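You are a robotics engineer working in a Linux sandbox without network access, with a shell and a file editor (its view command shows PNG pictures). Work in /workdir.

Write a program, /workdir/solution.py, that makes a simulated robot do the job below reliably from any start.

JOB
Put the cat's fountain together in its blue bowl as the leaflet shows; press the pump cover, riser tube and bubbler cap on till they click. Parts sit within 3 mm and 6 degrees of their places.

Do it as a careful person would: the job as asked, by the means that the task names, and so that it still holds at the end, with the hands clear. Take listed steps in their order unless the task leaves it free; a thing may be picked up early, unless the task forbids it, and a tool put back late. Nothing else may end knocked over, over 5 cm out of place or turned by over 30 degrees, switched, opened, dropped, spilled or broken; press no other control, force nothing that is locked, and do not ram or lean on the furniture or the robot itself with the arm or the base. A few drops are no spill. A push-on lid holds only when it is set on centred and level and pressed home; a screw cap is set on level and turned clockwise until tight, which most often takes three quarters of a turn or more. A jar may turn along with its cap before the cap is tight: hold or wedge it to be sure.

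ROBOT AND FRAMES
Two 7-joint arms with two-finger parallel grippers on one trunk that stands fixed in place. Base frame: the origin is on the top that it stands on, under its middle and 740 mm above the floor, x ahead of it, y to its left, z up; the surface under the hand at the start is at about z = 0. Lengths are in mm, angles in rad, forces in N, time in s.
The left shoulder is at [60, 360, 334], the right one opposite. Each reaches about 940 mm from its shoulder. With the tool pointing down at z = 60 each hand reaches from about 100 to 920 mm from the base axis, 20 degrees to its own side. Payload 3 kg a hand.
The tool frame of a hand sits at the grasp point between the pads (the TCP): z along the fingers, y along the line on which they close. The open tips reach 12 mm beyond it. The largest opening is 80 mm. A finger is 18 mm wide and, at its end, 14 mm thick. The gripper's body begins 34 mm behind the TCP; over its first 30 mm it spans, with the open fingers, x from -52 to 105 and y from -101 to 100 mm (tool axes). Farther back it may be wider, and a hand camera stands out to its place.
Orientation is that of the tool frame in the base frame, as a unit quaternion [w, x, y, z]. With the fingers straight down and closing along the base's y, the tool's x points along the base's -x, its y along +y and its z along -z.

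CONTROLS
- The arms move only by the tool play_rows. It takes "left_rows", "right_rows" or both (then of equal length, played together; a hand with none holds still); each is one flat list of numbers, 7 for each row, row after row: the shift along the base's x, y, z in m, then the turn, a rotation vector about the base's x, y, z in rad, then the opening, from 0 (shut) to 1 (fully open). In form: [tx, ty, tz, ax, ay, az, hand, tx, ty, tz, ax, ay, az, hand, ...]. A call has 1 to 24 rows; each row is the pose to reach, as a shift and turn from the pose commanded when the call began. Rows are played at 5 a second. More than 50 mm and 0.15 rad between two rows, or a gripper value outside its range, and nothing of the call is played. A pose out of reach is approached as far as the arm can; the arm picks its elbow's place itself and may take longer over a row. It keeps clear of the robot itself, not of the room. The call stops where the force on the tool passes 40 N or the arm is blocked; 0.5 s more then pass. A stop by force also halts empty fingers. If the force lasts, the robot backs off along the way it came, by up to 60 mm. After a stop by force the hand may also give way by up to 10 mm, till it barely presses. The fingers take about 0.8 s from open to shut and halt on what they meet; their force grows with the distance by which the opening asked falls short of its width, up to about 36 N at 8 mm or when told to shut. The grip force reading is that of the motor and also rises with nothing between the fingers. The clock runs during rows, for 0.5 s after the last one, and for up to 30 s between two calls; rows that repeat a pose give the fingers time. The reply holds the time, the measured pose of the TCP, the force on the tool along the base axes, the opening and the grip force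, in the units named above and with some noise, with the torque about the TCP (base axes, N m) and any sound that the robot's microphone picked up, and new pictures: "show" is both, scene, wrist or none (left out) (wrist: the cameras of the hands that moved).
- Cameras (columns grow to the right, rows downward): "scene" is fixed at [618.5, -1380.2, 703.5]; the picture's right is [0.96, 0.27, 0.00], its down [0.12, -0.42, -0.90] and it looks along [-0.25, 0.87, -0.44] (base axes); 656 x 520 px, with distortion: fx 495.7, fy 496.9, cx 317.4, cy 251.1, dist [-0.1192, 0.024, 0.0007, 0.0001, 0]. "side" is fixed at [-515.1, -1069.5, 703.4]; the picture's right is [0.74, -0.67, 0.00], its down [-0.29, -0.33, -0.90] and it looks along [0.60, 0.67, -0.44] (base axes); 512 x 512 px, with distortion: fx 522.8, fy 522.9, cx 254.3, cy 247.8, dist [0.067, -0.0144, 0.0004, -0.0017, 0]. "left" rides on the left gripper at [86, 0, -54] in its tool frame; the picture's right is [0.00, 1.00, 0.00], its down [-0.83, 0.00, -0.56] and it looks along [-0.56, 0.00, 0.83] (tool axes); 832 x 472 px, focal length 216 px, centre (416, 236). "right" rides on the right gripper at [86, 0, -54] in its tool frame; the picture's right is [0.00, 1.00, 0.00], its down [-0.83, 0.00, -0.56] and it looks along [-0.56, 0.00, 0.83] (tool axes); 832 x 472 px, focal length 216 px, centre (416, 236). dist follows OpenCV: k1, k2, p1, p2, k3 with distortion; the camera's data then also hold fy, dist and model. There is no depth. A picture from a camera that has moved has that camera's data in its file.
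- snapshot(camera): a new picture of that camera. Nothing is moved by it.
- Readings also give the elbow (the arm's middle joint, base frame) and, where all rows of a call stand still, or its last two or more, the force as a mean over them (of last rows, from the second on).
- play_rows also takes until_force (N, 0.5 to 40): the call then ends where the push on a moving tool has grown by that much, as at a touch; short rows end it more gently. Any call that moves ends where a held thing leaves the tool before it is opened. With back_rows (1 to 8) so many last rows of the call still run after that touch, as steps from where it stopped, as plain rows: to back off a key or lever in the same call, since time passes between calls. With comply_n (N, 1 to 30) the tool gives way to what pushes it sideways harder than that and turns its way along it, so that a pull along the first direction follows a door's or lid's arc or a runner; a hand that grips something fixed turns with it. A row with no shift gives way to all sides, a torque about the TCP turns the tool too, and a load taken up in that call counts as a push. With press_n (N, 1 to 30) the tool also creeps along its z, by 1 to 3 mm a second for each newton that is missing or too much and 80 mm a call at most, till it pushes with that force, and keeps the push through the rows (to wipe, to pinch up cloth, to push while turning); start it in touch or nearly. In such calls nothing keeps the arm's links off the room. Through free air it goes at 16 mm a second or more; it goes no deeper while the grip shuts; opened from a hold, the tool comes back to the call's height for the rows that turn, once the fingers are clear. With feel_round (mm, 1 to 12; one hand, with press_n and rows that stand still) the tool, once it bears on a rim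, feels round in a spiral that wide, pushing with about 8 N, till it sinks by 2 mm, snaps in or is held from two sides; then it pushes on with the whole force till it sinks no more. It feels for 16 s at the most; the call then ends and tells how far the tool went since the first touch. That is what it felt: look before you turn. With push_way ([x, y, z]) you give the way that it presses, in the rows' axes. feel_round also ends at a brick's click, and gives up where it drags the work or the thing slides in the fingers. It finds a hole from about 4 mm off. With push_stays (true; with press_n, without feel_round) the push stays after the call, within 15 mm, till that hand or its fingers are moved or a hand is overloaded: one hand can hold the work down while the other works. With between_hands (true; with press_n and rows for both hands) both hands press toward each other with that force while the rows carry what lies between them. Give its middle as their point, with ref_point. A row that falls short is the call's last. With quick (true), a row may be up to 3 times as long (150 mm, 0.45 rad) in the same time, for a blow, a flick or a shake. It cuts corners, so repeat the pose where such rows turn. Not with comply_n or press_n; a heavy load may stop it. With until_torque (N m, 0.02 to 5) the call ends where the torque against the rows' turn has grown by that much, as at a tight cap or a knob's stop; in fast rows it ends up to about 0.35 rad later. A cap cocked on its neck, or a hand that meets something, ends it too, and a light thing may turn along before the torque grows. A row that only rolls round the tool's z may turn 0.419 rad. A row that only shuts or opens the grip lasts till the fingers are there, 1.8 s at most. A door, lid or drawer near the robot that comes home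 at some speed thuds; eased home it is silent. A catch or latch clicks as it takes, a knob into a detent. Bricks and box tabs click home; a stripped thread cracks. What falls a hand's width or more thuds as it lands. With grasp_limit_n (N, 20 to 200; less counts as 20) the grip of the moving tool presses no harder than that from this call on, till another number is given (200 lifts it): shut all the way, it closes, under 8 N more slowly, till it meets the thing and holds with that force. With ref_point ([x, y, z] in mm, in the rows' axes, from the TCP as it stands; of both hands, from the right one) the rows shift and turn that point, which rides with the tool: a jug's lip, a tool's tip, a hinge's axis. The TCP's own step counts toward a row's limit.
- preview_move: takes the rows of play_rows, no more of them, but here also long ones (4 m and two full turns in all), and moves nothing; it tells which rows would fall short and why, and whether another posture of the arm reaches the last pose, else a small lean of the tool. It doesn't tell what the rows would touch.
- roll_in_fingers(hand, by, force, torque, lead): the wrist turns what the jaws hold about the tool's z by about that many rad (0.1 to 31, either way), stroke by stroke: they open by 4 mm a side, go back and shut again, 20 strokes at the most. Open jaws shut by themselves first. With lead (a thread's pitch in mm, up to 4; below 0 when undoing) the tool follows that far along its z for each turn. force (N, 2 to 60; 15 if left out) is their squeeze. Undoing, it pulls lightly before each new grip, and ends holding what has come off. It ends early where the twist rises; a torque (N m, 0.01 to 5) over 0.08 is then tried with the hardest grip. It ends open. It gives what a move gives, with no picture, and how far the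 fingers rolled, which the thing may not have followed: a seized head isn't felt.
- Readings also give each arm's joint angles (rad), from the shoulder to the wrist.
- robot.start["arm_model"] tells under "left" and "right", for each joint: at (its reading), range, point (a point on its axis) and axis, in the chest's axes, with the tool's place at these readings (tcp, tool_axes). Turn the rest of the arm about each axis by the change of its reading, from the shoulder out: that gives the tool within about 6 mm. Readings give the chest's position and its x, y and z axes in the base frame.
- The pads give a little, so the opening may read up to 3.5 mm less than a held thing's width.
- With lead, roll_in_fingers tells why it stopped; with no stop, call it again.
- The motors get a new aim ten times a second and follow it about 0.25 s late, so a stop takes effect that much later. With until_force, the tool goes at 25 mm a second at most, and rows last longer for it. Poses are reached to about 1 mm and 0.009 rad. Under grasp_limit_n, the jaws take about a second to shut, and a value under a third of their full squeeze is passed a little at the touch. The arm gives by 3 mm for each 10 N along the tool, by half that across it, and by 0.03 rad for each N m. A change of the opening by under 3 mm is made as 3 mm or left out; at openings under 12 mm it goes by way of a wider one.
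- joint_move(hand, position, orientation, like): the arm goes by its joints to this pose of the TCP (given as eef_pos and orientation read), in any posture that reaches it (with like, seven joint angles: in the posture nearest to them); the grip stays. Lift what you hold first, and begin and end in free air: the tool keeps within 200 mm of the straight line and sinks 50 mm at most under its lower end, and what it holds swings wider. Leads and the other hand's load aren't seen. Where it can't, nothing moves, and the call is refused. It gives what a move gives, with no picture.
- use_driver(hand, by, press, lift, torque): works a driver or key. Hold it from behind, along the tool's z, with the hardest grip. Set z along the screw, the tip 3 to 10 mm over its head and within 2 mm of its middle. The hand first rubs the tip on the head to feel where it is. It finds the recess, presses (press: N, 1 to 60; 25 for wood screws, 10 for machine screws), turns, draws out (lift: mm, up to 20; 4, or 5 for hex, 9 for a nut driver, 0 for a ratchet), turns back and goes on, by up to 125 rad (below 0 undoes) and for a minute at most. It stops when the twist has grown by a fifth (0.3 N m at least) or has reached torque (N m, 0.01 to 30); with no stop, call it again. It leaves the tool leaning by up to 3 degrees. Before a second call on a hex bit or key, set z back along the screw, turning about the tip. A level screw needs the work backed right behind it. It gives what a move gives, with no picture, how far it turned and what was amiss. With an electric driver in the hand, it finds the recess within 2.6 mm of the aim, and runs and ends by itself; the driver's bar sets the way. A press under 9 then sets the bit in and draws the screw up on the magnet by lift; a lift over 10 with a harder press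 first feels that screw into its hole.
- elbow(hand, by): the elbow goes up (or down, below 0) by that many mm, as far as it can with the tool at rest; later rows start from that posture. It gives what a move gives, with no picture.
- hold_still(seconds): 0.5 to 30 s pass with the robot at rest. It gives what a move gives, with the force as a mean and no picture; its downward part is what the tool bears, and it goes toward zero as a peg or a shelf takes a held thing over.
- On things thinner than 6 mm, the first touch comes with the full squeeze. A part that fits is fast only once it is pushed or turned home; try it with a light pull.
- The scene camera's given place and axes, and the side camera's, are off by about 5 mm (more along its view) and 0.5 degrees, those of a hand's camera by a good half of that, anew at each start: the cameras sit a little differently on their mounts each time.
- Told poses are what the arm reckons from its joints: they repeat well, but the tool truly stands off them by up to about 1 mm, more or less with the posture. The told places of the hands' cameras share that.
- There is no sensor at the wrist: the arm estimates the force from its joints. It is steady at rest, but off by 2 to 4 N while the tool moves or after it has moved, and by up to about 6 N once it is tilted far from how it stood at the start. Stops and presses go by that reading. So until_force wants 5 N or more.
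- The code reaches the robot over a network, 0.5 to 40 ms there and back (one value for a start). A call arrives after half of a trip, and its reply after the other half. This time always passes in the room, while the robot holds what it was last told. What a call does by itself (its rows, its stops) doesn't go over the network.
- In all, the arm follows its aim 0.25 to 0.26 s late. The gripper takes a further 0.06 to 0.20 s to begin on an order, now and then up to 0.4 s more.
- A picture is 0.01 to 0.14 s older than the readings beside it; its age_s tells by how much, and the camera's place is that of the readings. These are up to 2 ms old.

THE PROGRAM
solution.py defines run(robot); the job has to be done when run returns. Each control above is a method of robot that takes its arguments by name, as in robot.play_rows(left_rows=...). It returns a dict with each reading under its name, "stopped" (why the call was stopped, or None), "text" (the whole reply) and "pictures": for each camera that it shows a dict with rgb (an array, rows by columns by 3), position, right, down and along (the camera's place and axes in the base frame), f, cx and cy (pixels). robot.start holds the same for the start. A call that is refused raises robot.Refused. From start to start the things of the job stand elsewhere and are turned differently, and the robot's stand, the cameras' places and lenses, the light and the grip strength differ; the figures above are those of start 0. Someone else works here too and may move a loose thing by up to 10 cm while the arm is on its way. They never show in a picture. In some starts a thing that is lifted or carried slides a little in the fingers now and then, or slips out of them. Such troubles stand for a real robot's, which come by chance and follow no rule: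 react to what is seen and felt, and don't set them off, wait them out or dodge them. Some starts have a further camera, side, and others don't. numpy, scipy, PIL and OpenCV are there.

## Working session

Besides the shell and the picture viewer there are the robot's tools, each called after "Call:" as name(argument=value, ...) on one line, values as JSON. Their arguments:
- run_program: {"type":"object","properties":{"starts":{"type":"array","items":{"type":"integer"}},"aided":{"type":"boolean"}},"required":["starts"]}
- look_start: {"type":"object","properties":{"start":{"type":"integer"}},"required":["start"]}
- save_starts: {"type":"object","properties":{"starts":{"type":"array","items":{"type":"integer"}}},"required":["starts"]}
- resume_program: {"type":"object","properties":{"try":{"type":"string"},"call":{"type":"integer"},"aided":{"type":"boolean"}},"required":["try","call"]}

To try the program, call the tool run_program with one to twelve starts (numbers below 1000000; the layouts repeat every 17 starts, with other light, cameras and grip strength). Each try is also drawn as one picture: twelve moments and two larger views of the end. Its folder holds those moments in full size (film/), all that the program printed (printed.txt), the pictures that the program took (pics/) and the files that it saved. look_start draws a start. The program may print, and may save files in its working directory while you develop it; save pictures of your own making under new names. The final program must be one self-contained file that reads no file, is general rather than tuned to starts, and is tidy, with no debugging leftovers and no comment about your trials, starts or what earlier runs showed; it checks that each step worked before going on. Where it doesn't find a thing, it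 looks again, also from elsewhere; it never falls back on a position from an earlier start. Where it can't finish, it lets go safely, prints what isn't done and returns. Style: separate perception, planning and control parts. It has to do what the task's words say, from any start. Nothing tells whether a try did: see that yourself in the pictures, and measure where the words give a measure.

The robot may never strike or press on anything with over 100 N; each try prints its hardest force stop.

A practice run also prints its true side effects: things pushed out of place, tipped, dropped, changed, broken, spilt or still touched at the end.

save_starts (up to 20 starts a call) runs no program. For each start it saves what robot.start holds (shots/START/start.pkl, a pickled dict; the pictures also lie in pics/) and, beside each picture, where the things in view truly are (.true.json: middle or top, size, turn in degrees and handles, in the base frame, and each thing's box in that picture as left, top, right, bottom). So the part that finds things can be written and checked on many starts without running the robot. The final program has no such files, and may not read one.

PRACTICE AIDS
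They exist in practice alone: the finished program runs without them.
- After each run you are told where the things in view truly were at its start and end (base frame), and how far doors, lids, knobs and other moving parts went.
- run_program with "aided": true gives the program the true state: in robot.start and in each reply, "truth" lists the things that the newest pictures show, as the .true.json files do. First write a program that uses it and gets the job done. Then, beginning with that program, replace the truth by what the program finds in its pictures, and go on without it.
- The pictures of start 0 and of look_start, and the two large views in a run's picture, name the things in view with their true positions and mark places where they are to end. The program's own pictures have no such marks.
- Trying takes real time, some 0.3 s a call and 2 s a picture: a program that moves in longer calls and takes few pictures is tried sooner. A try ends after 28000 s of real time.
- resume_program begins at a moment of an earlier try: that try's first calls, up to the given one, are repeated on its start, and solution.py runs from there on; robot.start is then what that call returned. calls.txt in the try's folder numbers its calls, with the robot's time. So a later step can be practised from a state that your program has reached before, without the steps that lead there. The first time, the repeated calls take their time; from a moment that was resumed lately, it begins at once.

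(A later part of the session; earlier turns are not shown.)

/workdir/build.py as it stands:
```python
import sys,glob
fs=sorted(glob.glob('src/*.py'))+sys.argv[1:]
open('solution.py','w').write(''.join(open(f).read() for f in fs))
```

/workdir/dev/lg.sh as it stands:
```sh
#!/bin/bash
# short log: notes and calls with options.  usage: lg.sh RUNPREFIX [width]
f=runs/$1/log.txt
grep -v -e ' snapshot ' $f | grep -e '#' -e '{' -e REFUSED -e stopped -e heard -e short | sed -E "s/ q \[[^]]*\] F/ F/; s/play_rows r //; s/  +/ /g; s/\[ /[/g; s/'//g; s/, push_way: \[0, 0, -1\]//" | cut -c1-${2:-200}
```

```bash
cd /workdir; for s in 436 437 0; do echo == $s; grep -h -e 'SHOVE' -e '# truth' -e '# bowl' -e 'check_seated \(cap\|cover\|tube\)' runs/049_start$s/log.txt | awk '/SHOVE/{n=7} n-->0' | sed -E 's/  +/ /g' | cut -c1-190 | grep -v '# bowl' | grep -e SHOVE -e truth -e 'check_seated \(cap\|cover\|tube\)'; done; echo; grep -B12 -A14 "fingers' way" runs/049_start437/log.txt | grep -v snapshot | sed -E 's/  +/ /g' | cut -c1-290 | head -16; grep -e '# fitting' -e '# staging' runs/049_start437/log.txt | head -5 | cut -c1-200
```

```text
== 436
 # SHOVE [1.35 0.65 0. ]
 # check_seated cover [ 334.4 -395.5 24.5] tilt0.1 s0.85; cover [ 334.4 -395.5 24.6] tilt0.1 s0.85 T[335.0, -394.0] z24.0 t0
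 # truth T[335.0, -394.0] z24.0 t0 T[334.0, -395.0] z0.0 t0
 # check_seated cover [ 333.2 -395.1 24.2] tilt0.0 s0.87; cover [ 334.1 -395.5 24.4] tilt0.1 s0.85; cover [ 334.2 -395.5 24.5] tilt0.1 s0.86 T[335.0, -395.0] z24.0 t0
 # SHOVE [2.72 2.2 0. ]
 # check_seated tube [ 334. -394.8 42.9] tilt1.3 s0.75; tube [ 334.3 -394.5 43.5] tilt0.1 s0.84 T[335.0, -395.0] z43.0 t0
 # truth T[335.0, -395.0] z43.0 t0 T[334.0, -395.0] z0.0 t0
 # check_seated tube [ 334. -394.9 43. ] tilt0.0 s0.84; tube [ 333.2 -395.1 42.6] tilt0.3 s0.79; tube [ 333.1 -395.4 42.5] tilt0.1 s0.80 T[334.0, -395.0] z43.0 t0
 # SHOVE [1.21 3.28 0. ]
 # check_seated cap [ 334.4 -394.7 105. ] tilt0.5 s0.91; cap [ 334.4 -394.7 105. ] tilt0.8 s0.91 T[335.0, -394.0] z105.0 t0
 # truth T[335.0, -394.0] z105.0 t0 T[335.0, -395.0] z0.0 t0
 # check_seated cap [ 334.7 -394.4 105. ] tilt0.0 s0.91; cap [ 333.8 -394.6 105.1] tilt0.5 s0.91; cap [ 333.8 -394.6 105.1] tilt0.5 s0.91 T[335.0, -394.0] z105.0 t0
== 437
 # SHOVE [ 0.82 -1.26 0. ]
 # check_seated cover [ 314.8 -348.4 23.6] tilt0.3 s0.87; cover [ 314.8 -348.4 23.6] tilt0.3 s0.87 T[314.0, -349.0] z24.0 t0
 # truth T[314.0, -349.0] z24.0 t0 T[314.0, -348.0] z0.0 t0
 # check_seated cover [ 314.8 -348.9 23.9] tilt0.0 s0.87; cover [ 314.4 -349. 24. ] tilt0.2 s0.87; cover [ 314.5 -349. 24. ] tilt0.2 s0.87 T[314.0, -349.0] z24.0 t0
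 # SHOVE [ 1.67 -3.07 0. ]
 # check_seated tube [ 314.8 -347.9 41.8] tilt1.7 s0.59; tube [ 315.1 -348. 44. ] tilt0.2 s0.86 T[314.0, -349.0] z43.0 t0
 # truth T[314.0, -349.0] z43.0 t0 T[314.0, -349.0] z0.0 t0
 # check_seated tube [ 315.1 -348.9 43.1] tilt0.0 s0.87; tube [ 315.1 -348.9 43.4] tilt0.1 s0.87; tube [ 314.9 -349. 43.2] tilt0.2 s0.87 T[314.0, -349.0] z43.0 t0
 # SHOVE [ 2.32 -2.62 0. ]
 # check_seated cap [ 315.2 -348.6 105.3] tilt0.4 s0.90; cap [ 315.2 -348.6 105.4] tilt0.6 s0.90 T[315.0, -349.0] z105.0 t0
 # truth T[315.0, -349.0] z105.0 t0 T[314.0, -349.0] z0.0 t0
 # check_seated cap [ 314.9 -349. 105.1] tilt0.0 s0.87; cap [ 315. -348.8 105.5] tilt0.6 s0.92; cap [ 315.1 -348.8 105.5] tilt0.6 s0.92 T[315.0, -348.0] z105.0 t0
== 0
 # SHOVE [1.18 0.92 0. ]
 # check_seated cover [ 294. -346.5 24.1] tilt0.1 s0.84; cover [ 293.9 -346.4 24.1] tilt0.1 s0.84 T[294.0, -346.0] z24.0 t0
 # truth T[294.0, -346.0] z24.0 t0 T[295.0, -346.0] z0.0 t0
 # check_seated cover [ 293.9 -346.4 23.9] tilt0.0 s0.88; cover [ 294.6 -346.8 24. ] tilt0.3 s0.88; cover [ 294.5 -346.7 24.1] tilt0.3 s0.89 T[295.0, -346.0] z24.0 t0
 # SHOVE [ 2.92 -1.94 0. ]
 # check_seated tube [ 295.1 -346.5 42.9] tilt0.0 s0.86; tube [ 295.1 -346.5 42.8] tilt0.1 s0.85 T[295.0, -346.0] z43.0 t0
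 # truth T[295.0, -346.0] z43.0 t0 T[295.0, -346.0] z0.0 t0
 # check_seated tube [ 294.6 -346.2 43. ] tilt0.0 s0.88; tube [ 293.9 -346.8 42.9] tilt0.1 s0.84; tube [ 293.7 -346.7 43.2] tilt0.2 s0.85 T[294.0, -346.0] z43.0 t0
 # SHOVE [-3.34 -1.05 0. ]
 # check_seated cap [ 293.5 -347.4 105. ] tilt0.1 s0.89; cap [ 293.6 -347.3 105. ] tilt0.2 s0.89 T[294.0, -347.0] z105.0 t1
 # truth T[294.0, -347.0] z105.0 t1 T[295.0, -346.0] z0.0 t0
 # check_seated cap [ 293.4 -347.5 105. ] tilt0.0 s0.87; cap [ 295.2 -346.8 104.9] tilt0.8 s0.88; cap [ 295.2 -346.8 104.9] tilt0.8 s0.88 T[295.0, -346.0] z105.0 t0

 # confirm motor [ 179.5 -294.9 -0. ] tilt0.0 s0.71 T[179.0, -295.0] z0.0 t0
 # route 1 False
41 joint_move r t 63.4 [370.5, -453.0, 161.0] q [-1.32, 0.04, 0.66, 2.62, 0.72, 1.26, 0.42] F [-0.5, 1.3, 3.9] w 0.0 17.3 
 # staging lean -55 h 57 75 roll 0 put [ 221. -278. 0.] q [-0.26 0.15 0.98 2.85 -0.33 1.19 0.06] [-0.2 0.28 0.94 2.81 -0.65 1.23 0.1 ]
43 play_rows r t 65.5 [370.5, -452.6, 161.2] q [-1.32, 0.04, 0.66, 2.62, 0.71, 1.27, 0.42] F [-0.8, 1.4, 3.2] w 44.2 0.0 
 # route 1 False
44 joint_move r t 67.1 [266.2, -307.6, 114.2] q [-0.78, 0.09, 0.81, 2.74, 0.19, 1.23, 0.23] F [1.1, -2.8, 0.4] w 44.2 0.1 
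45 joint_move r t 68.6 [190.4, -278.0, 92.6] q [-0.27, 0.15, 0.99, 2.85, -0.34, 1.19, 0.06] F [2.1, -2.1, -0.4] w 44.2 0.0 
46 play_rows r t 72.1 [179.4, -294.1, 32.7] q [-0.14, 0.44, 0.7, 2.83, -0.64, 1.07, 0.3] F [2.0, -0.9, 1.3] w 44.2 0.1 {'until_force': 10} stopped in row 10 (right hand): the force on the tool changed by as much as was asked; the 
47 play_rows r t 73.6 [190.7, -278.0, 92.6] q [-0.21, 0.16, 0.92, 2.84, -0.33, 1.21, 0.06] F [2.6, -1.5, -2.3] w 44.2 0.1 
 # !!!!! TROUBLE something is in the fingers' way | last: bowl [ 371.1 -362.5 -0.1] tilt0.0 s0.67; bowl [ 371.1 -362.5 -0.1] tilt0.0 s0.67
48 play_rows r t 74.8 [191.1, -277.8, 109.8] q [-0.21, 0.04, 0.97, 2.86, -0.23, 1.24, -0.04] F [2.7, -1.8, -0.3] w 44.2 0.1 {'until_force': 15} 
49 play_rows r t 75.9 [191.1, -277.8, 109.7] q [-0.21, 0.04, 0.97, 2.86, -0.23, 1.24, -0.04] F [2.8, -1.8, -0.3] w 80.1 0.0 
 # route 1 False
50 joint_move r t 78.4 [199.5, -671.6, 187.6] q [-1.01, -0.1, 0.04, 2.58, -0.39, 1.17, -0.44] F [1.0, -0.5, 1.8] w 80.1 0.1 
 # route 1 False
   # fitting ===== motor [ 178.8 -294.9   -0. ] tilt0.0 s0.79 None
   # staging None
   # fitting ===== motor [ 179.2 -294.7   -0. ] tilt0.0 s0.70 None
   # staging lean -55 h 57 75 roll 0 put [ 221. -278.    0.] q [-0.26  0.15  0.98  2.85 -0.33  1.19  0.06] [-0.2   0.28  0.94  2.81 -0.65  1.23  0.1 ]
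   # fitting ===== motor [ 179.5 -294.9   -0. ] tilt0.0 s0.71 None
```

```bash
cd /workdir; cp -r src old/src_050; python3 build.py dev/rec.py dev/main.py
```

```text
(no output)
```

Call:
run_program(starts=[439,440,441,442,443,444,445,446,447,448,449,450])

```text
start 439: the simulator could not run this start; take another

start 440: the program ran to its end; ended at 492 s after 333 calls; force stops 0; side effects: none; picture: runs/050_start440/film.png
truly, at the start (base frame, mm): fountain bowl middle [330.0, -345.0, 30.0], turned -89.0 degrees; pump motor middle [193.0, -241.0, 11.0], turned -95.0 degrees; impeller middle [195.0, -394.0, 18.0], turned -81.0 degrees; foam sleeve middle [225.0, -563.0, 13.0], turned -90.0 degrees; filter holder middle [375.0, -560.0, 11.0], turned -65.0 degrees; charcoal cartridge middle [151.0, -511.0, 8.0], turned -59.0 degrees; charcoal cartridge middle [348.0, -735.0, 8.0], turned -107.0 degrees; drinking disc middle [383.0, -136.0, 11.0], turned -88.0 degrees; spout cup middle [185.0, -61.0, 14.0], turned -80.0 degrees; pump cover middle [215.0, -186.0, 15.0], turned -79.0 degrees; riser tube middle [216.0, -632.0, 35.0], turned -102.0 degrees; bubbler cap middle [237.0, -708.0, 8.0], turned -109.0 degrees; fountain leaflet middle [606.0, -379.0, 133.0], turned -90.0 degrees; impeller stand middle [195.0, -394.0, 6.0], turned -81.0 degrees
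truly, at the end (base frame, mm): fountain bowl middle [331.0, -345.0, 30.0], turned -89.0 degrees; impeller middle [331.0, -345.0, 25.0], turned -64.0 degrees; foam sleeve middle [330.0, -345.0, 19.0], turned -18.0 degrees; filter holder middle [331.0, -345.0, 47.0], turned -91.0 degrees; charcoal cartridge middle [332.0, -290.0, 47.0], turned 66.0 degrees; charcoal cartridge middle [331.0, -400.0, 47.0], turned 2.0 degrees; drinking disc middle [331.0, -345.0, 65.0], turned 107.0 degrees; spout cup middle [331.0, -345.0, 90.0], turned -155.0 degrees; riser tube middle [331.0, -345.0, 78.0], turned -28.0 degrees; bubbler cap middle [331.0, -345.0, 113.0], turned -157.0 degrees; yellow t-shirt middle [416.0, 261.0, 2.0], its own corners (two of the hem, then the upper outer ends) [[166.0, 398.0, 2.0], [207.0, 67.0, 2.0], [561.0, 24.0, 3.0], [499.0, 525.0, 3.0]], the middle of its top edge [617.0, 285.0, 2.0], 100% lying open; white clothespin middle [235.0, 15.0, 8.0], turned 14.0 degrees; impeller stand middle [195.0, -394.0, 6.0], turned -81.0 degrees; folded blue t-shirt middle [448.0, 672.0, 31.0], turned -89.0 degrees; folded green t-shirt middle [446.0, 675.0, 10.0], turned -91.0 degrees
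pump motor: it slipped out of the fingers
The fountain is assembled.
real 550 s, robot 492 s

start 441: the program ran to its end; ended at 530 s after 357 calls; force stops 0; side effects: none; picture: runs/050_start441/film.png
truly, at the start (base frame, mm): fountain bowl middle [310.0, -350.0, 30.0], turned -90.0 degrees; pump motor middle [167.0, -311.0, 11.0], turned -119.0 degrees; impeller middle [152.0, -414.0, 18.0], turned -108.0 degrees; foam sleeve middle [225.0, -563.0, 13.0], turned -90.0 degrees; filter holder middle [375.0, -560.0, 11.0], turned -65.0 degrees; charcoal cartridge middle [155.0, -561.0, 8.0], turned -111.0 degrees; charcoal cartridge middle [166.0, -668.0, 8.0], turned -111.0 degrees; drinking disc middle [375.0, -140.0, 11.0], turned -91.0 degrees; spout cup middle [147.0, -149.0, 14.0], turned -73.0 degrees; pump cover middle [253.0, -128.0, 15.0], turned -90.0 degrees; riser tube middle [229.0, -669.0, 35.0], turned -112.0 degrees; bubbler cap middle [358.0, -793.0, 8.0], turned -118.0 degrees; impeller stand middle [152.0, -414.0, 6.0], turned -108.0 degrees
truly, at the end (base frame, mm): fountain bowl middle [315.0, -352.0, 30.0], turned -91.0 degrees; pump motor middle [315.0, -352.0, 17.0], turned -84.0 degrees; impeller middle [315.0, -353.0, 25.0], turned -120.0 degrees; foam sleeve middle [315.0, -353.0, 19.0], turned -60.0 degrees; filter holder middle [315.0, -352.0, 47.0], turned -91.0 degrees; charcoal cartridge middle [316.0, -297.0, 47.0], turned -33.0 degrees; charcoal cartridge middle [314.0, -407.0, 47.0], turned -17.0 degrees; drinking disc middle [315.0, -352.0, 65.0], turned -91.0 degrees; spout cup middle [316.0, -352.0, 90.0], turned -163.0 degrees; pump cover middle [315.0, -352.0, 39.0], turned -165.0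 degrees; riser tube middle [315.0, -352.0, 78.0], turned 115.0 degrees; bubbler cap middle [315.0, -352.0, 113.0], turned -179.0 degrees; yellow t-shirt middle [416.0, 261.0, 2.0], its own corners (two of the hem, then the upper outer ends) [[166.0, 398.0, 2.0], [207.0, 67.0, 2.0], [561.0, 24.0, 3.0], [499.0, 525.0, 3.0]], the middle of its top edge [617.0, 285.0, 2.0], 100% lying open; fountain leaflet middle [604.0, -400.0, 133.0], turned -90.0 degrees; impeller stand middle [152.0, -414.0, 6.0], turned -108.0 degrees; white clothespin middle [235.0, 15.0, 8.0], turned 14.0 degrees
bubbler cap: it is not where it was seen
The fountain is assembled.
real 591 s, robot 530 s

start 442: the program ran to its end; ended at 370 s after 257 calls; force stops 0; side effects: none; picture: runs/050_start442/film.png
truly, at the start (base frame, mm): fountain bowl middle [295.0, -346.0, 30.0], turned -91.0 degrees; pump motor middle [240.0, -209.0, 11.0], turned -78.0 degrees; impeller middle [137.0, -472.0, 18.0], turned -126.0 degrees; foam sleeve middle [225.0, -563.0, 13.0], turned -90.0 degrees; filter holder middle [375.0, -560.0, 11.0], turned -65.0 degrees; charcoal cartridge middle [109.0, -635.0, 8.0], turned -129.0 degrees; charcoal cartridge middle [209.0, -671.0, 8.0], turned -80.0 degrees; drinking disc middle [393.0, -149.0, 11.0], turned -91.0 degrees; spout cup middle [235.0, -74.0, 14.0], turned -115.0 degrees; pump cover middle [119.0, -163.0, 15.0], turned -65.0 degrees; riser tube middle [167.0, -575.0, 35.0], turned -64.0 degrees; bubbler cap middle [191.0, -785.0, 8.0], turned -108.0 degrees; impeller stand middle [137.0, -472.0, 6.0], turned -126.0 degrees; yellow t-shirt middle [416.0, 261.0, 2.0], its own corners (two of the hem, then the upper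 outer ends) [[166.0, 398.0, 2.0], [207.0, 67.0, 2.0], [561.0, 24.0, 3.0], [499.0, 525.0, 3.0]], the middle of its top edge [617.0, 285.0, 2.0], 100% lying open; white clothespin middle [235.0, 15.0, 8.0], turned 14.0 degrees; fountain leaflet middle [605.0, -379.0, 133.0], turned -90.0 degrees
truly, at the end (base frame, mm): fountain bowl middle [295.0, -346.0, 30.0], turned -91.0 degrees; impeller middle [295.0, -346.0, 25.0], turned 46.0 degrees; foam sleeve middle [295.0, -347.0, 19.0], turned -120.0 degrees; filter holder middle [294.0, -346.0, 47.0], turned -91.0 degrees; charcoal cartridge middle [294.0, -402.0, 47.0], turned -10.0 degrees; charcoal cartridge middle [295.0, -291.0, 47.0], turned -76.0 degrees; drinking disc middle [294.0, -346.0, 65.0], turned -91.0 degrees; spout cup middle [295.0, -346.0, 90.0], turned 65.0 degrees; pump cover middle [295.0, -346.0, 39.0], turned -155.0 degrees; riser tube middle [295.0, -346.0, 78.0], turned 11.0 degrees; bubbler cap middle [295.0, -346.0, 113.0], turned -138.0 degrees; yellow t-shirt middle [416.0, 261.0, 2.0], its own corners (two of the hem, then the upper outer ends) [[166.0, 398.0, 2.0], [207.0, 67.0, 2.0], [561.0, 24.0, 3.0], [499.0, 525.0, 3.0]], the middle of its top edge [617.0, 285.0, 2.0], 100% lying open; impeller stand middle [137.0, -472.0, 6.0], turned -126.0 degrees; white clothespin middle [235.0, 15.0, 8.0], turned 14.0 degrees; fountain leaflet middle [605.0, -379.0, 133.0], turned -90.0 degrees; folded blue t-shirt middle [448.0, 672.0, 31.0], turned -89.0 degrees
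The fountain is assembled.
real 450 s, robot 370 s

start 443: the program ran to its end; ended at 535 s after 364 calls; force stops 0; side effects: none; picture: runs/050_start443/film.png
truly, at the start (base frame, mm): fountain bowl middle [310.0, -350.0, 30.0], turned -90.0 degrees; pump motor middle [173.0, -330.0, 11.0], turned -95.0 degrees; impeller middle [144.0, -457.0, 18.0], turned -72.0 degrees; foam sleeve middle [221.0, -539.0, 13.0], turned -94.0 degrees; filter holder middle [375.0, -560.0, 11.0], turned -65.0 degrees; charcoal cartridge middle [168.0, -647.0, 8.0], turned -88.0 degrees; charcoal cartridge middle [219.0, -732.0, 8.0], turned -55.0 degrees; drinking disc middle [381.0, -145.0, 11.0], turned -98.0 degrees; spout cup middle [97.0, -115.0, 14.0], turned -128.0 degrees; pump cover middle [101.0, -193.0, 15.0], turned -116.0 degrees; riser tube middle [161.0, -573.0, 35.0], turned -73.0 degrees; bubbler cap middle [402.0, -719.0, 8.0], turned -67.0 degrees; white clothespin middle [235.0, 15.0, 8.0], turned 14.0 degrees; yellow t-shirt middle [416.0, 261.0, 2.0], its own corners (two of the hem, then the upper outer ends) [[166.0, 398.0, 2.0], [207.0, 67.0, 2.0], [561.0, 24.0, 3.0], [499.0, 525.0, 3.0]], the middle of its top edge [617.0, 285.0, 2.0], 100% lying open; impeller stand middle [144.0, -457.0, 6.0], turned -72.0 degrees
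truly, at the end (base frame, mm): fountain bowl middle [311.0, -350.0, 30.0], turned -92.0 degrees; pump motor middle [311.0, -350.0, 17.0], turned 97.0 degrees; impeller middle [311.0, -350.0, 25.0], turned 134.0 degrees; foam sleeve middle [309.0, -351.0, 19.0], turned -122.0 degrees; filter holder middle [311.0, -349.0, 47.0], turned -93.0 degrees; charcoal cartridge middle [307.0, -404.0, 47.0], turned -20.0 degrees; charcoal cartridge middle [314.0, -294.0, 47.0], turned -56.0 degrees; drinking disc middle [310.0, -350.0, 65.0], turned -158.0 degrees; spout cup middle [310.0, -350.0, 90.0], turned 142.0 degrees; pump cover middle [311.0, -350.0, 39.0], turned -163.0 degrees; riser tube middle [310.0, -350.0, 78.0], turned -15.0 degrees; bubbler cap middle [310.0, -350.0, 113.0], turned 118.0 degrees; yellow t-shirt middle [416.0, 261.0, 2.0], its own corners (two of the hem, then the upper outer ends) [[166.0, 398.0, 2.0], [207.0, 67.0, 2.0], [561.0, 24.0, 3.0], [499.0, 525.0, 3.0]], the middle of its top edge [617.0, 285.0, 2.0], 100% lying open; impeller stand middle [143.0, -457.0, 6.0], turned -72.0 degrees; fountain leaflet middle [604.0, -400.0, 133.0], turned -90.0 degrees; white clothespin middle [235.0, 15.0, 8.0], turned 14.0 degrees
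bubbler cap: it does not sit in its place
The fountain is assembled.
real 601 s, robot 535 s

start 444: the program ran to its end; ended at 635 s after 432 calls; force stops 0; side effects: none; picture: runs/050_start444/film.png
truly, at the start (base frame, mm): fountain bowl middle [315.0, -393.0, 30.0], turned -88.0 degrees; pump motor middle [181.0, -273.0, 11.0], turned -121.0 degrees; impeller middle [155.0, -458.0, 18.0], turned -99.0 degrees; foam sleeve middle [184.0, -546.0, 13.0], turned -89.0 degrees; filter holder middle [375.0, -610.0, 11.0], turned -65.0 degrees; charcoal cartridge middle [134.0, -624.0, 8.0], turned -85.0 degrees; charcoal cartridge middle [216.0, -806.0, 8.0], turned -73.0 degrees; drinking disc middle [396.0, -162.0, 11.0], turned -95.0 degrees; spout cup middle [254.0, -111.0, 14.0], turned -111.0 degrees; pump cover middle [250.0, -196.0, 15.0], turned -86.0 degrees; riser tube middle [232.0, -709.0, 35.0], turned -71.0 degrees; bubbler cap middle [186.0, -713.0, 8.0], turned -102.0 degrees; yellow t-shirt middle [416.0, 211.0, 2.0], its own corners (two of the hem, then the upper outer ends) [[166.0, 348.0, 2.0], [207.0, 17.0, 2.0], [561.0, -26.0, 3.0], [499.0, 475.0, 3.0]], the middle of its top edge [617.0, 235.0, 2.0], 100% lying open; white clothespin middle [235.0, -35.0, 8.0], turned 14.0 degrees; fountain leaflet middle [604.0, -450.0, 133.0], turned -90.0 degrees
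truly, at the end (base frame, mm): fountain bowl middle [315.0, -394.0, 30.0], turned -88.0 degrees; pump motor middle [315.0, -394.0, 17.0], turned -104.0 degrees; impeller middle [316.0, -394.0, 25.0], turned 28.0 degrees; foam sleeve middle [316.0, -394.0, 19.0], turned -56.0 degrees; filter holder middle [316.0, -393.0, 47.0], turned -90.0 degrees; charcoal cartridge middle [315.0, -338.0, 47.0], turned -65.0 degrees; charcoal cartridge middle [316.0, -449.0, 47.0], turned 43.0 degrees; drinking disc middle [316.0, -394.0, 65.0], turned -126.0 degrees; spout cup middle [316.0, -394.0, 90.0], turned 178.0 degrees; pump cover middle [315.0, -394.0, 39.0], turned -161.0 degrees; riser tube middle [315.0, -394.0, 78.0], turned -177.0 degrees; bubbler cap middle [315.0, -394.0, 113.0], turned -146.0 degrees; yellow t-shirt middle [416.0, 211.0, 2.0], its own corners (two of the hem, then the upper outer ends) [[166.0, 348.0, 2.0], [207.0, 17.0, 2.0], [561.0, -26.0, 3.0], [499.0, 475.0, 3.0]], the middle of its top edge [617.0, 235.0, 2.0], 100% lying open; fountain leaflet middle [604.0, -450.0, 133.0], turned -90.0 degrees; impeller stand middle [155.0, -458.0, 6.0], turned -99.0 degrees; folded blue t-shirt middle [448.0, 622.0, 31.0], turned -89.0 degrees
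drinking disc: it does not sit in its place
drinking disc: it does not sit in its place
drinking disc: it does not sit in its place
The fountain is assembled.
real 729 s, robot 635 s

start 445: the program ran to its end; ended at 565 s after 374 calls; force stops 0; side effects: none; picture: runs/050_start445/film.png
truly, at the start (base frame, mm): fountain bowl middle [283.0, -348.0, 30.0], turned -91.0 degrees; pump motor middle [142.0, -267.0, 11.0], turned -112.0 degrees; impeller middle [147.0, -453.0, 18.0], turned -83.0 degrees; foam sleeve middle [225.0, -563.0, 13.0], turned -90.0 degrees; filter holder middle [375.0, -560.0, 11.0], turned -65.0 degrees; charcoal cartridge middle [154.0, -559.0, 8.0], turned -70.0 degrees; charcoal cartridge middle [204.0, -673.0, 8.0], turned -73.0 degrees; drinking disc middle [397.0, -120.0, 11.0], turned -97.0 degrees; spout cup middle [138.0, -138.0, 14.0], turned -116.0 degrees; pump cover middle [265.0, -123.0, 15.0], turned -103.0 degrees; riser tube middle [330.0, -722.0, 35.0], turned -93.0 degrees; bubbler cap middle [217.0, -738.0, 8.0], turned -74.0 degrees; white clothespin middle [235.0, 15.0, 8.0], turned 14.0 degrees; yellow t-shirt middle [416.0, 261.0, 2.0], its own corners (two of the hem, then the upper outer ends) [[166.0, 398.0, 2.0], [207.0, 67.0, 2.0], [561.0, 24.0, 3.0], [499.0, 525.0, 3.0]], the middle of its top edge [617.0, 285.0, 2.0], 100% lying open; fountain leaflet middle [603.0, -408.0, 133.0], turned -90.0 degrees
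truly, at the end (base frame, mm): fountain bowl middle [293.0, -354.0, 30.0], turned -92.0 degrees; pump motor middle [294.0, -354.0, 17.0], turned -158.0 degrees; impeller middle [294.0, -355.0, 25.0], turned -29.0 degrees; foam sleeve middle [293.0, -355.0, 19.0], turned -71.0 degrees; filter holder middle [293.0, -354.0, 47.0], turned -90.0 degrees; charcoal cartridge middle [293.0, -299.0, 47.0], turned 25.0 degrees; charcoal cartridge middle [293.0, -409.0, 47.0], turned 22.0 degrees; drinking disc middle [294.0, -354.0, 65.0], turned -82.0 degrees; spout cup middle [294.0, -354.0, 90.0], turned 168.0 degrees; pump cover middle [294.0, -354.0, 39.0], turned -148.0 degrees; riser tube middle [294.0, -354.0, 78.0], turned 162.0 degrees; bubbler cap middle [294.0, -354.0, 113.0], turned -119.0 degrees; yellow t-shirt middle [416.0, 261.0, 2.0], its own corners (two of the hem, then the upper outer ends) [[166.0, 398.0, 2.0], [207.0, 67.0, 2.0], [561.0, 24.0, 3.0], [499.0, 525.0, 3.0]], the middle of its top edge [617.0, 285.0, 2.0], 100% lying open; impeller stand middle [147.0, -453.0, 6.0], turned -83.0 degrees; fountain leaflet middle [603.0, -408.0, 133.0], turned -90.0 degrees; white clothespin middle [235.0, 15.0, 8.0], turned 14.0 degrees
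pump motor: it is not where it was seen
Not done: slide the bowl back
real 597 s, robot 566 s

start 446: the program ran to its end; ended at 433 s after 309 calls; force stops 0; side effects: none; picture: runs/050_start446/film.png
truly, at the start (base frame, mm): fountain bowl middle [310.0, -350.0, 30.0], turned -90.0 degrees; pump motor middle [269.0, -221.0, 11.0], turned -97.0 degrees; impeller middle [143.0, -429.0, 18.0], turned -124.0 degrees; foam sleeve middle [222.0, -570.0, 13.0], turned -95.0 degrees; filter holder middle [375.0, -560.0, 11.0], turned -65.0 degrees; charcoal cartridge middle [149.0, -549.0, 8.0], turned -73.0 degrees; charcoal cartridge middle [148.0, -724.0, 8.0], turned -120.0 degrees; drinking disc middle [392.0, -137.0, 11.0], turned -86.0 degrees; spout cup middle [220.0, -71.0, 14.0], turned -93.0 degrees; pump cover middle [233.0, -164.0, 15.0], turned -102.0 degrees; riser tube middle [328.0, -719.0, 35.0], turned -89.0 degrees; bubbler cap middle [303.0, -775.0, 8.0], turned -75.0 degrees; impeller stand middle [143.0, -429.0, 6.0], turned -124.0 degrees
truly, at the end (base frame, mm): fountain bowl middle [307.0, -351.0, 30.0], turned -90.0 degrees; foam sleeve middle [307.0, -351.0, 19.0], turned -60.0 degrees; filter holder middle [307.0, -350.0, 47.0], turned -92.0 degrees; charcoal cartridge middle [309.0, -295.0, 47.0], turned 20.0 degrees; charcoal cartridge middle [305.0, -406.0, 47.0], turned -12.0 degrees; drinking disc middle [307.0, -351.0, 65.0], turned -65.0 degrees; spout cup middle [308.0, -351.0, 90.0], turned 103.0 degrees; pump cover middle [307.0, -351.0, 39.0], turned -177.0 degrees; riser tube middle [307.0, -351.0, 78.0], turned 179.0 degrees; bubbler cap middle [307.0, -351.0, 113.0], turned -120.0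 degrees; yellow t-shirt middle [416.0, 261.0, 2.0], its own corners (two of the hem, then the upper outer ends) [[166.0, 398.0, 2.0], [207.0, 67.0, 2.0], [561.0, 24.0, 3.0], [499.0, 525.0, 3.0]], the middle of its top edge [617.0, 285.0, 2.0], 100% lying open; fountain leaflet middle [604.0, -414.0, 133.0], turned -90.0 degrees; impeller stand middle [143.0, -429.0, 6.0], turned -123.0 degrees; white clothespin middle [235.0, 15.0, 8.0], turned 14.0 degrees; folded blue t-shirt middle [448.0, 672.0, 31.0], turned -89.0 degrees; folded green t-shirt middle [446.0, 675.0, 10.0], turned -91.0 degrees
The fountain is assembled.
real 499 s, robot 433 s

start 447: the program ran to its end; ended at 549 s after 362 calls; force stops 0; side effects: none; picture: runs/050_start447/film.png
truly, at the start (base frame, mm): fountain bowl middle [310.0, -350.0, 30.0], turned -90.0 degrees; pump motor middle [180.0, -285.0, 11.0], turned -86.0 degrees; impeller middle [154.0, -489.0, 18.0], turned -73.0 degrees; foam sleeve middle [195.0, -562.0, 13.0], turned -85.0 degrees; filter holder middle [375.0, -560.0, 11.0], turned -65.0 degrees; charcoal cartridge middle [218.0, -635.0, 8.0], turned -81.0 degrees; charcoal cartridge middle [192.0, -708.0, 8.0], turned -84.0 degrees; drinking disc middle [370.0, -134.0, 11.0], turned -92.0 degrees; spout cup middle [106.0, -156.0, 14.0], turned -111.0 degrees; pump cover middle [228.0, -172.0, 15.0], turned -71.0 degrees; riser tube middle [429.0, -715.0, 35.0], turned -114.0 degrees; bubbler cap middle [388.0, -757.0, 8.0], turned -81.0 degrees; fountain leaflet middle [603.0, -378.0, 133.0], turned -90.0 degrees; impeller stand middle [154.0, -489.0, 6.0], turned -73.0 degrees
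truly, at the end (base frame, mm): fountain bowl middle [310.0, -350.0, 30.0], turned -91.0 degrees; pump motor middle [311.0, -350.0, 17.0], turned -62.0 degrees; foam sleeve middle [309.0, -350.0, 19.0], turned 0.0 degrees; filter holder middle [310.0, -350.0, 47.0], turned -89.0 degrees; charcoal cartridge middle [310.0, -405.0, 47.0], turned 14.0 degrees; charcoal cartridge middle [309.0, -295.0, 47.0], turned -78.0 degrees; drinking disc middle [310.0, -350.0, 65.0], turned -92.0 degrees; spout cup middle [310.0, -349.0, 90.0], turned 133.0 degrees; pump cover middle [311.0, -350.0, 39.0], turned -146.0 degrees; riser tube middle [311.0, -350.0, 78.0], turned 156.0 degrees; bubbler cap middle [311.0, -350.0, 113.0], turned -143.0 degrees; yellow t-shirt middle [416.0, 261.0, 2.0], its own corners (two of the hem, then the upper outer ends) [[166.0, 398.0, 2.0], [207.0, 67.0, 2.0], [561.0, 24.0, 3.0], [499.0, 525.0, 3.0]], the middle of its top edge [617.0, 285.0, 2.0], 100% lying open; impeller stand middle [154.0, -489.0, 6.0], turned -73.0 degrees; white clothespin middle [235.0, 15.0, 8.0], turned 14.0 degrees; fountain leaflet middle [603.0, -378.0, 133.0], turned -90.0 degrees; folded blue t-shirt middle [448.0, 672.0, 31.0], turned -89.0 degrees
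filter holder: the right arm was stopped on its way: stopped (right hand): the held thing left the tool; the commanded pose is now the measured one
spout cup: it slipped out of the fingers
The fountain is assembled.
real 599 s, robot 549 s

start 448: the program ran to its end; ended at 360 s after 252 calls; force stops 0; side effects: none; picture: runs/050_start448/film.png
truly, at the start (base frame, mm): fountain bowl middle [311.0, -349.0, 30.0], turned -90.0 degrees; pump motor middle [268.0, -153.0, 11.0], turned -87.0 degrees; impeller middle [167.0, -494.0, 18.0], turned -110.0 degrees; foam sleeve middle [213.0, -579.0, 13.0], turned -87.0 degrees; filter holder middle [375.0, -560.0, 11.0], turned -65.0 degrees; charcoal cartridge middle [129.0, -559.0, 8.0], turned -75.0 degrees; charcoal cartridge middle [177.0, -726.0, 8.0], turned -99.0 degrees; drinking disc middle [394.0, -135.0, 11.0], turned -94.0 degrees; spout cup middle [141.0, -66.0, 14.0], turned -77.0 degrees; pump cover middle [151.0, -191.0, 15.0], turned -125.0 degrees; riser tube middle [402.0, -712.0, 35.0], turned -120.0 degrees; bubbler cap middle [205.0, -779.0, 8.0], turned -102.0 degrees; fountain leaflet middle [607.0, -278.0, 133.0], turned -90.0 degrees; impeller stand middle [167.0, -494.0, 6.0], turned -110.0 degrees
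truly, at the end (base frame, mm): fountain bowl middle [311.0, -349.0, 30.0], turned -90.0 degrees; pump motor middle [311.0, -349.0, 17.0], turned -149.0 degrees; foam sleeve middle [310.0, -349.0, 19.0], turned -26.0 degrees; filter holder middle [312.0, -349.0, 47.0], turned -90.0 degrees; charcoal cartridge middle [311.0, -404.0, 47.0], turned -21.0 degrees; charcoal cartridge middle [311.0, -294.0, 47.0], turned -94.0 degrees; drinking disc middle [312.0, -348.0, 65.0], turned -80.0 degrees; spout cup middle [312.0, -348.0, 90.0], turned 164.0 degrees; pump cover middle [311.0, -349.0, 39.0], turned -167.0 degrees; riser tube middle [311.0, -349.0, 78.0], turned 133.0 degrees; bubbler cap middle [311.0, -349.0, 113.0], turned -148.0 degrees; yellow t-shirt middle [416.0, 261.0, 2.0], its own corners (two of the hem, then the upper outer ends) [[166.0, 398.0, 2.0], [207.0, 67.0, 2.0], [561.0, 24.0, 3.0], [499.0, 525.0, 3.0]], the middle of its top edge [617.0, 285.0, 2.0], 100% lying open; impeller stand middle [167.0, -494.0, 6.0], turned -110.0 degrees; white clothespin middle [235.0, 15.0, 8.0], turned 14.0 degrees; folded blue t-shirt middle [448.0, 672.0, 31.0], turned -89.0 degrees; folded green t-shirt middle [446.0, 675.0, 10.0], turned -91.0 degrees
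The fountain is assembled.
real 427 s, robot 360 s

start 449: the program ran to its end; ended at 519 s after 357 calls; force stops 0; side effects: none; picture: runs/050_start449/film.png
truly, at the start (base frame, mm): fountain bowl middle [310.0, -350.0, 30.0], turned -90.0 degrees; pump motor middle [148.0, -236.0, 11.0], turned -108.0 degrees; impeller middle [172.0, -438.0, 18.0], turned -122.0 degrees; foam sleeve middle [218.0, -574.0, 13.0], turned -89.0 degrees; filter holder middle [375.0, -560.0, 11.0], turned -65.0 degrees; charcoal cartridge middle [141.0, -525.0, 8.0], turned -83.0 degrees; charcoal cartridge middle [123.0, -706.0, 8.0], turned -99.0 degrees; drinking disc middle [366.0, -132.0, 11.0], turned -90.0 degrees; spout cup middle [100.0, -112.0, 14.0], turned -55.0 degrees; pump cover middle [215.0, -175.0, 15.0], turned -100.0 degrees; riser tube middle [240.0, -703.0, 35.0], turned -64.0 degrees; bubbler cap middle [384.0, -754.0, 8.0], turned -74.0 degrees; fountain leaflet middle [604.0, -400.0, 133.0], turned -90.0 degrees
truly, at the end (base frame, mm): fountain bowl middle [310.0, -350.0, 30.0], turned -90.0 degrees; pump motor middle [310.0, -350.0, 17.0], turned -83.0 degrees; impeller middle [310.0, -349.0, 25.0], turned 48.0 degrees; foam sleeve middle [310.0, -351.0, 19.0], turned -18.0 degrees; filter holder middle [310.0, -350.0, 47.0], turned -89.0 degrees; charcoal cartridge middle [310.0, -294.0, 47.0], turned 147.0 degrees; charcoal cartridge middle [311.0, -405.0, 47.0], turned 41.0 degrees; drinking disc middle [310.0, -350.0, 65.0], turned -90.0 degrees; spout cup middle [310.0, -350.0, 90.0], turned -39.0 degrees; riser tube middle [310.0, -350.0, 78.0], turned -152.0 degrees; bubbler cap middle [310.0, -350.0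, 113.0], turned -166.0 degrees; yellow t-shirt middle [416.0, 261.0, 2.0], its own corners (two of the hem, then the upper outer ends) [[166.0, 398.0, 2.0], [207.0, 67.0, 2.0], [561.0, 24.0, 3.0], [499.0, 525.0, 3.0]], the middle of its top edge [617.0, 285.0, 2.0], 100% lying open; impeller stand middle [172.0, -438.0, 6.0], turned -122.0 degrees; white clothespin middle [235.0, 15.0, 8.0], turned 14.0 degrees; folded blue t-shirt middle [448.0, 672.0, 31.0], turned -89.0 degrees; folded green t-shirt middle [446.0, 675.0, 10.0], turned -91.0 degrees
bubbler cap: it does not sit in its place
The fountain is assembled.
real 595 s, robot 519 s

start 450: the program ran to its end; ended at 424 s after 273 calls; force stops 0; side effects: none; picture: runs/050_start450/film.png
truly, at the start (base frame, mm): fountain bowl middle [310.0, -450.0, 30.0], turned -90.0 degrees; pump motor middle [192.0, -302.0, 11.0], turned -80.0 degrees; impeller middle [157.0, -527.0, 18.0], turned -101.0 degrees; foam sleeve middle [170.0, -605.0, 13.0], turned -74.0 degrees; filter holder middle [375.0, -660.0, 11.0], turned -65.0 degrees; charcoal cartridge middle [158.0, -754.0, 8.0], turned -113.0 degrees; charcoal cartridge middle [154.0, -688.0, 8.0], turned -93.0 degrees; drinking disc middle [381.0, -233.0, 11.0], turned -88.0 degrees; spout cup middle [106.0, -207.0, 14.0], turned -96.0 degrees; pump cover middle [251.0, -292.0, 15.0], turned -63.0 degrees; riser tube middle [234.0, -746.0, 35.0], turned -58.0 degrees; bubbler cap middle [283.0, -852.0, 8.0], turned -98.0 degrees; yellow t-shirt middle [416.0, 161.0, 2.0], its own corners (two of the hem, then the upper outer ends) [[166.0, 298.0, 2.0], [207.0, -33.0, 2.0], [561.0, -76.0, 3.0], [499.0, 425.0, 3.0]],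 the middle of its top edge [617.0, 185.0, 2.0], 100% lying open; impeller stand middle [157.0, -527.0, 6.0], turned -101.0 degrees
truly, at the end (base frame, mm): fountain bowl middle [310.0, -450.0, 30.0], turned -90.0 degrees; pump motor middle [311.0, -450.0, 17.0], turned -149.0 degrees; impeller middle [311.0, -450.0, 25.0], turned -7.0 degrees; foam sleeve middle [309.0, -450.0, 19.0], turned -30.0 degrees; filter holder middle [310.0, -451.0, 47.0], turned -90.0 degrees; charcoal cartridge middle [310.0, -395.0, 47.0], turned -108.0 degrees; charcoal cartridge middle [310.0, -506.0, 47.0], turned 31.0 degrees; drinking disc middle [311.0, -450.0, 65.0], turned -88.0 degrees; spout cup middle [311.0, -450.0, 90.0], turned 144.0 degrees; pump cover middle [311.0, -450.0, 39.0], turned -34.0 degrees; riser tube middle [311.0, -450.0, 78.0], turned -163.0 degrees; bubbler cap middle [311.0, -450.0, 113.0], turned 171.0 degrees; yellow t-shirt middle [416.0, 161.0, 2.0], its own corners (two of the hem, then the upper outer ends) [[166.0, 298.0, 2.0], [207.0, -33.0, 2.0], [561.0, -76.0, 3.0], [499.0, 425.0, 3.0]], the middle of its top edge [617.0, 185.0, 2.0], 100% lying open; impeller stand middle [157.0, -527.0, 6.0], turned -101.0 degrees; fountain leaflet middle [604.0, -500.0, 133.0], turned -90.0 degrees; folded blue t-shirt middle [448.0, 572.0, 31.0], turned -89.0 degrees
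The fountain is assembled.
real 496 s, robot 424 s
```

```bash
cd /workdir; for s in 443 449; do echo == $s; bash dev/lg.sh 050_start$s 200 | awk '/=====.*cap/{f=1} f' | grep -v '# route' | head -24; done
```

```text
== 443
 # fitting ===== cap [402.5 -720.2 -0. ] tilt0.0 s0.81 lean 0 h -15 165 roll 0 put [311. -351. 105.] q [-1.56 0.58 0.65 2.32 -0.82 0.47 0.02] [-1.6 -0.17 1.52 2.66 -2.8 -0.52 -0.12]
 # confirm cap [402.1 -720.2 0. ] tilt0.0 s0.92 
312 t 471.1 [401.9, -720.4, 14.2] F [-0.5, -0.8, -0.7] w 35.7 0.0 {until_force: 10} 
313 t 472.0 [401.9, -720.5, 14.1] F [0.2, -0.6, -0.4] w 23.2 27.1 {grasp_limit_n: 40} 
316 joint_move REFUSED it found no way there; nothing moved [-1.36 0.06 0.9 2.68 -1.71 -0.07 -0.2 ]
319 joint_move REFUSED it found no way there; nothing moved [-0.97 -0.29 1.05 2.81 -2.64 -0.53 -0.35]
 # watch_held cap in grip [-1.04 0.57 -1.13] [-0.27 -0.18] s0.36 0.80
 # aim [311.5 -350.9 105.2] | bowl [311.1 -351. 0.2] tilt0.0 s0.79; bowl [311.1 -351. 0.2] tilt0.0 s0.79; cup [311.5 -350.9 76.2] tilt0.0 s0.75
324 t 482.9 [310.5, -350.5, 136.6] F [0.4, 0.6, -1.3] w 22.6 26.3 {until_force: 10} 
 # watch_held cap in grip [-1.13 0.34 -1.5 ] [-0.33 0.12] s0.83 0.82
 # aim [311.7 -350.7 105. ] | bowl [311.3 -350.8 0. ] tilt0.0 s0.80; bowl [311.3 -350.8 0. ] tilt0.0 s0.80; cup [311.7 -350.7 76.1] tilt0.0 s0.75
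327 t 485.9 [311.5, -349.5, 121.0] F [-1.4, -0.6, 8.9] w 22.6 27.3 {until_force: 15} 
328 t 488.0 [312.0, -349.8, 119.7] F [-2.9, -0.5, 15.8] w 22.8 26.5 {press_n: 17} [heard: snap]
 # !!!!! TROUBLE it does not sit in its place | last: bowl [311.1 -350.2 0.1] tilt0.0 s0.77; bowl [311. -353.4 -1.4] tilt0.0 s0.48
336 t 498.0 [329.1, -288.6, 178.6] F [-0.5, -1.6, -0.5] w 31.7 0.0 {until_force: 15} 
 # inventory cap [312.7 -345.7 107.6] tilt1.1 s0.80; stand [145. -456.4 0. ] tilt0.0 s0.77
 # fitting ===== cap [312.7 -345.7 107.6] tilt1.1 s0.80 lean 0 h -150 180 roll 1 put [311. -350. 105.] q [-1.62 -0.15 1.56 2.64 -2.82 -0.53 -0.88] [-1.6 -0.16 1.52 2.66 -2.8 -0.52 -0.37]
 # confirm cap [314.5 -345.7 107.5] tilt1.1 s0.72 
354 t 522.6 [315.0, -345.3, 121.4] F [-1.5, -1.3, 0.6] w 36.5 0.1 {until_force: 10} 
355 t 523.7 [314.9, -345.3, 121.4] F [-1.6, -1.2, 0.6] w 23.2 26.5 {grasp_limit_n: 40} 
356 t 525.6 [311.5, -349.6, 121.3] F [-0.5, 1.6, 6.6] w 23.2 26.8 {until_force: 10} 
 # check_seated cap [314.5 -345.7 107.5] tilt1.1 s0.70; cap [311.2 -350.7 105.3] tilt0.2 s0.90; cap [311.1 -350.8 105.2] tilt0.2 s0.90 
360 t 529.2 [311.1, -349.8, 153.6] F [-0.4, 0.6, -0.5] w 32.1 0.1 {until_force: 15} 
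== 449
 # fitting ===== cap [383.1 -754.9 -0. ] tilt0.0 s0.79 lean 0 h -90 180 roll 0 put [309. -351. 105.] q [-0.55 0.49 -0.28 2.32 0.37 0.37 0.42] [-1.5 0.17 1.65 2.67 2.8 -0.52 0.46]
 # confirm cap [384.3 -752.5 -0.1] tilt0.0 s0.89 
303 t 450.2 [383.9, -752.6, 14.3] F [1.0, -1.4, 0.6] w 35.6 0.0 {until_force: 10} 
304 t 451.2 [384.0, -752.5, 13.9] F [0.5, -0.9, 0.9] w 22.7 43.1 {grasp_limit_n: 40} 
307 joint_move REFUSED it found no way there; nothing moved [-1.18 0.27 1.01 2.55 1.99 -0.22 0.44]
 # watch_held cap in grip [0.45 -0.28 -1.64] [0.01 -0.02] s0.80 0.81
 # aim [310.2 -350.7 104.8] | bowl [310.9 -349.3 -0.2] tilt0.0 s0.75; bowl [310.9 -349.3 -0.2] tilt0.0 s0.75; cup [310.2 -350.7 75.8] tilt0.0 s0.80
312 t 460.2 [310.9, -351.2, 136.1] F [0.3, 0.5, 0.7] w 22.3 43.0 {until_force: 10} 
 # watch_held cap in grip [0.62 -0.38 -1.18] [-0.14 0.04] s0.78 0.77
 # aim [309.7 -350.5 105.3] | bowl [310.5 -349.1 0.3] tilt0.0 s0.80; bowl [310.5 -349.1 0.3] tilt0.0 s0.80; cup [309.7 -350.5 76.3] tilt0.0 s0.76
315 t 463.3 [311.3, -350.5, 120.8] F [-0.6, 1.2, 11.1] w 22.3 42.7 {until_force: 15} 
316 t 465.4 [311.4, -350.5, 120.7] F [0.4, 1.1, 15.6] w 22.3 43.1 {press_n: 17} 
317 t 467.6 [311.9, -350.0, 119.4] F [-0.7, 0.8, 22.6] w 22.3 43.1 {press_n: 23} [heard: snap]
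 # !!!!! TROUBLE it does not sit in its place | last: bowl [309.4 -349.3 0.2] tilt0.0 s0.75; bowl [309.4 -349.3 0.2] tilt0.0 s0.75
324 t 476.2 [328.9, -411.1, 178.2] F [2.4, 1.8, 0.4] w 32.4 0.2 {until_force: 15} 
 # inventory cap [311.2 -354.7 109. ] tilt1.3 s0.76; stand [171.4 -437.5 0. ] tilt0.0 s0.73
 # fitting ===== cap [311.2 -354.7 109. ] tilt1.3 s0.76 lean 0 h 105 180 roll 1 put [309. -351. 105.] q [-1.56 0.14 1.72 2.66 2.81 -0.53 1.75] [-1.51 0.17 1.67 2.67 2.8 -0.52 0.46]
340 joint_move REFUSED it found no way there; nothing moved [-0.59 0.13 2.09 1.78 1.54 0.23 1.33]
341 joint_move REFUSED it found no way there; nothing moved [-0.53 0.26 1.93 2.08 1.46 0.17 1.16]
342 joint_move REFUSED it found no way there; nothing moved [-0.5 0.33 1.85 2.22 1.42 0.15 1.08]
 # confirm cap [311.7 -354.9 109. ] tilt1.3 s0.52 
347 t 504.5 [312.5, -354.8, 122.6] F [0.7, -0.2, 1.2] w 35.6 0.1 {until_force: 10} 
348 t 505.6 [312.4, -354.8, 122.3] F [0.6, 0.2, 1.1] w 23.0 42.5 {grasp_limit_n: 40} 
349 t 507.6 [311.0, -352.0, 121.9] F [1.1, 1.0, 6.1] w 23.0 42.6 {until_force: 10} stopped in row 7 (right hand): the force on the tool changed by as much as was asked; the 
```

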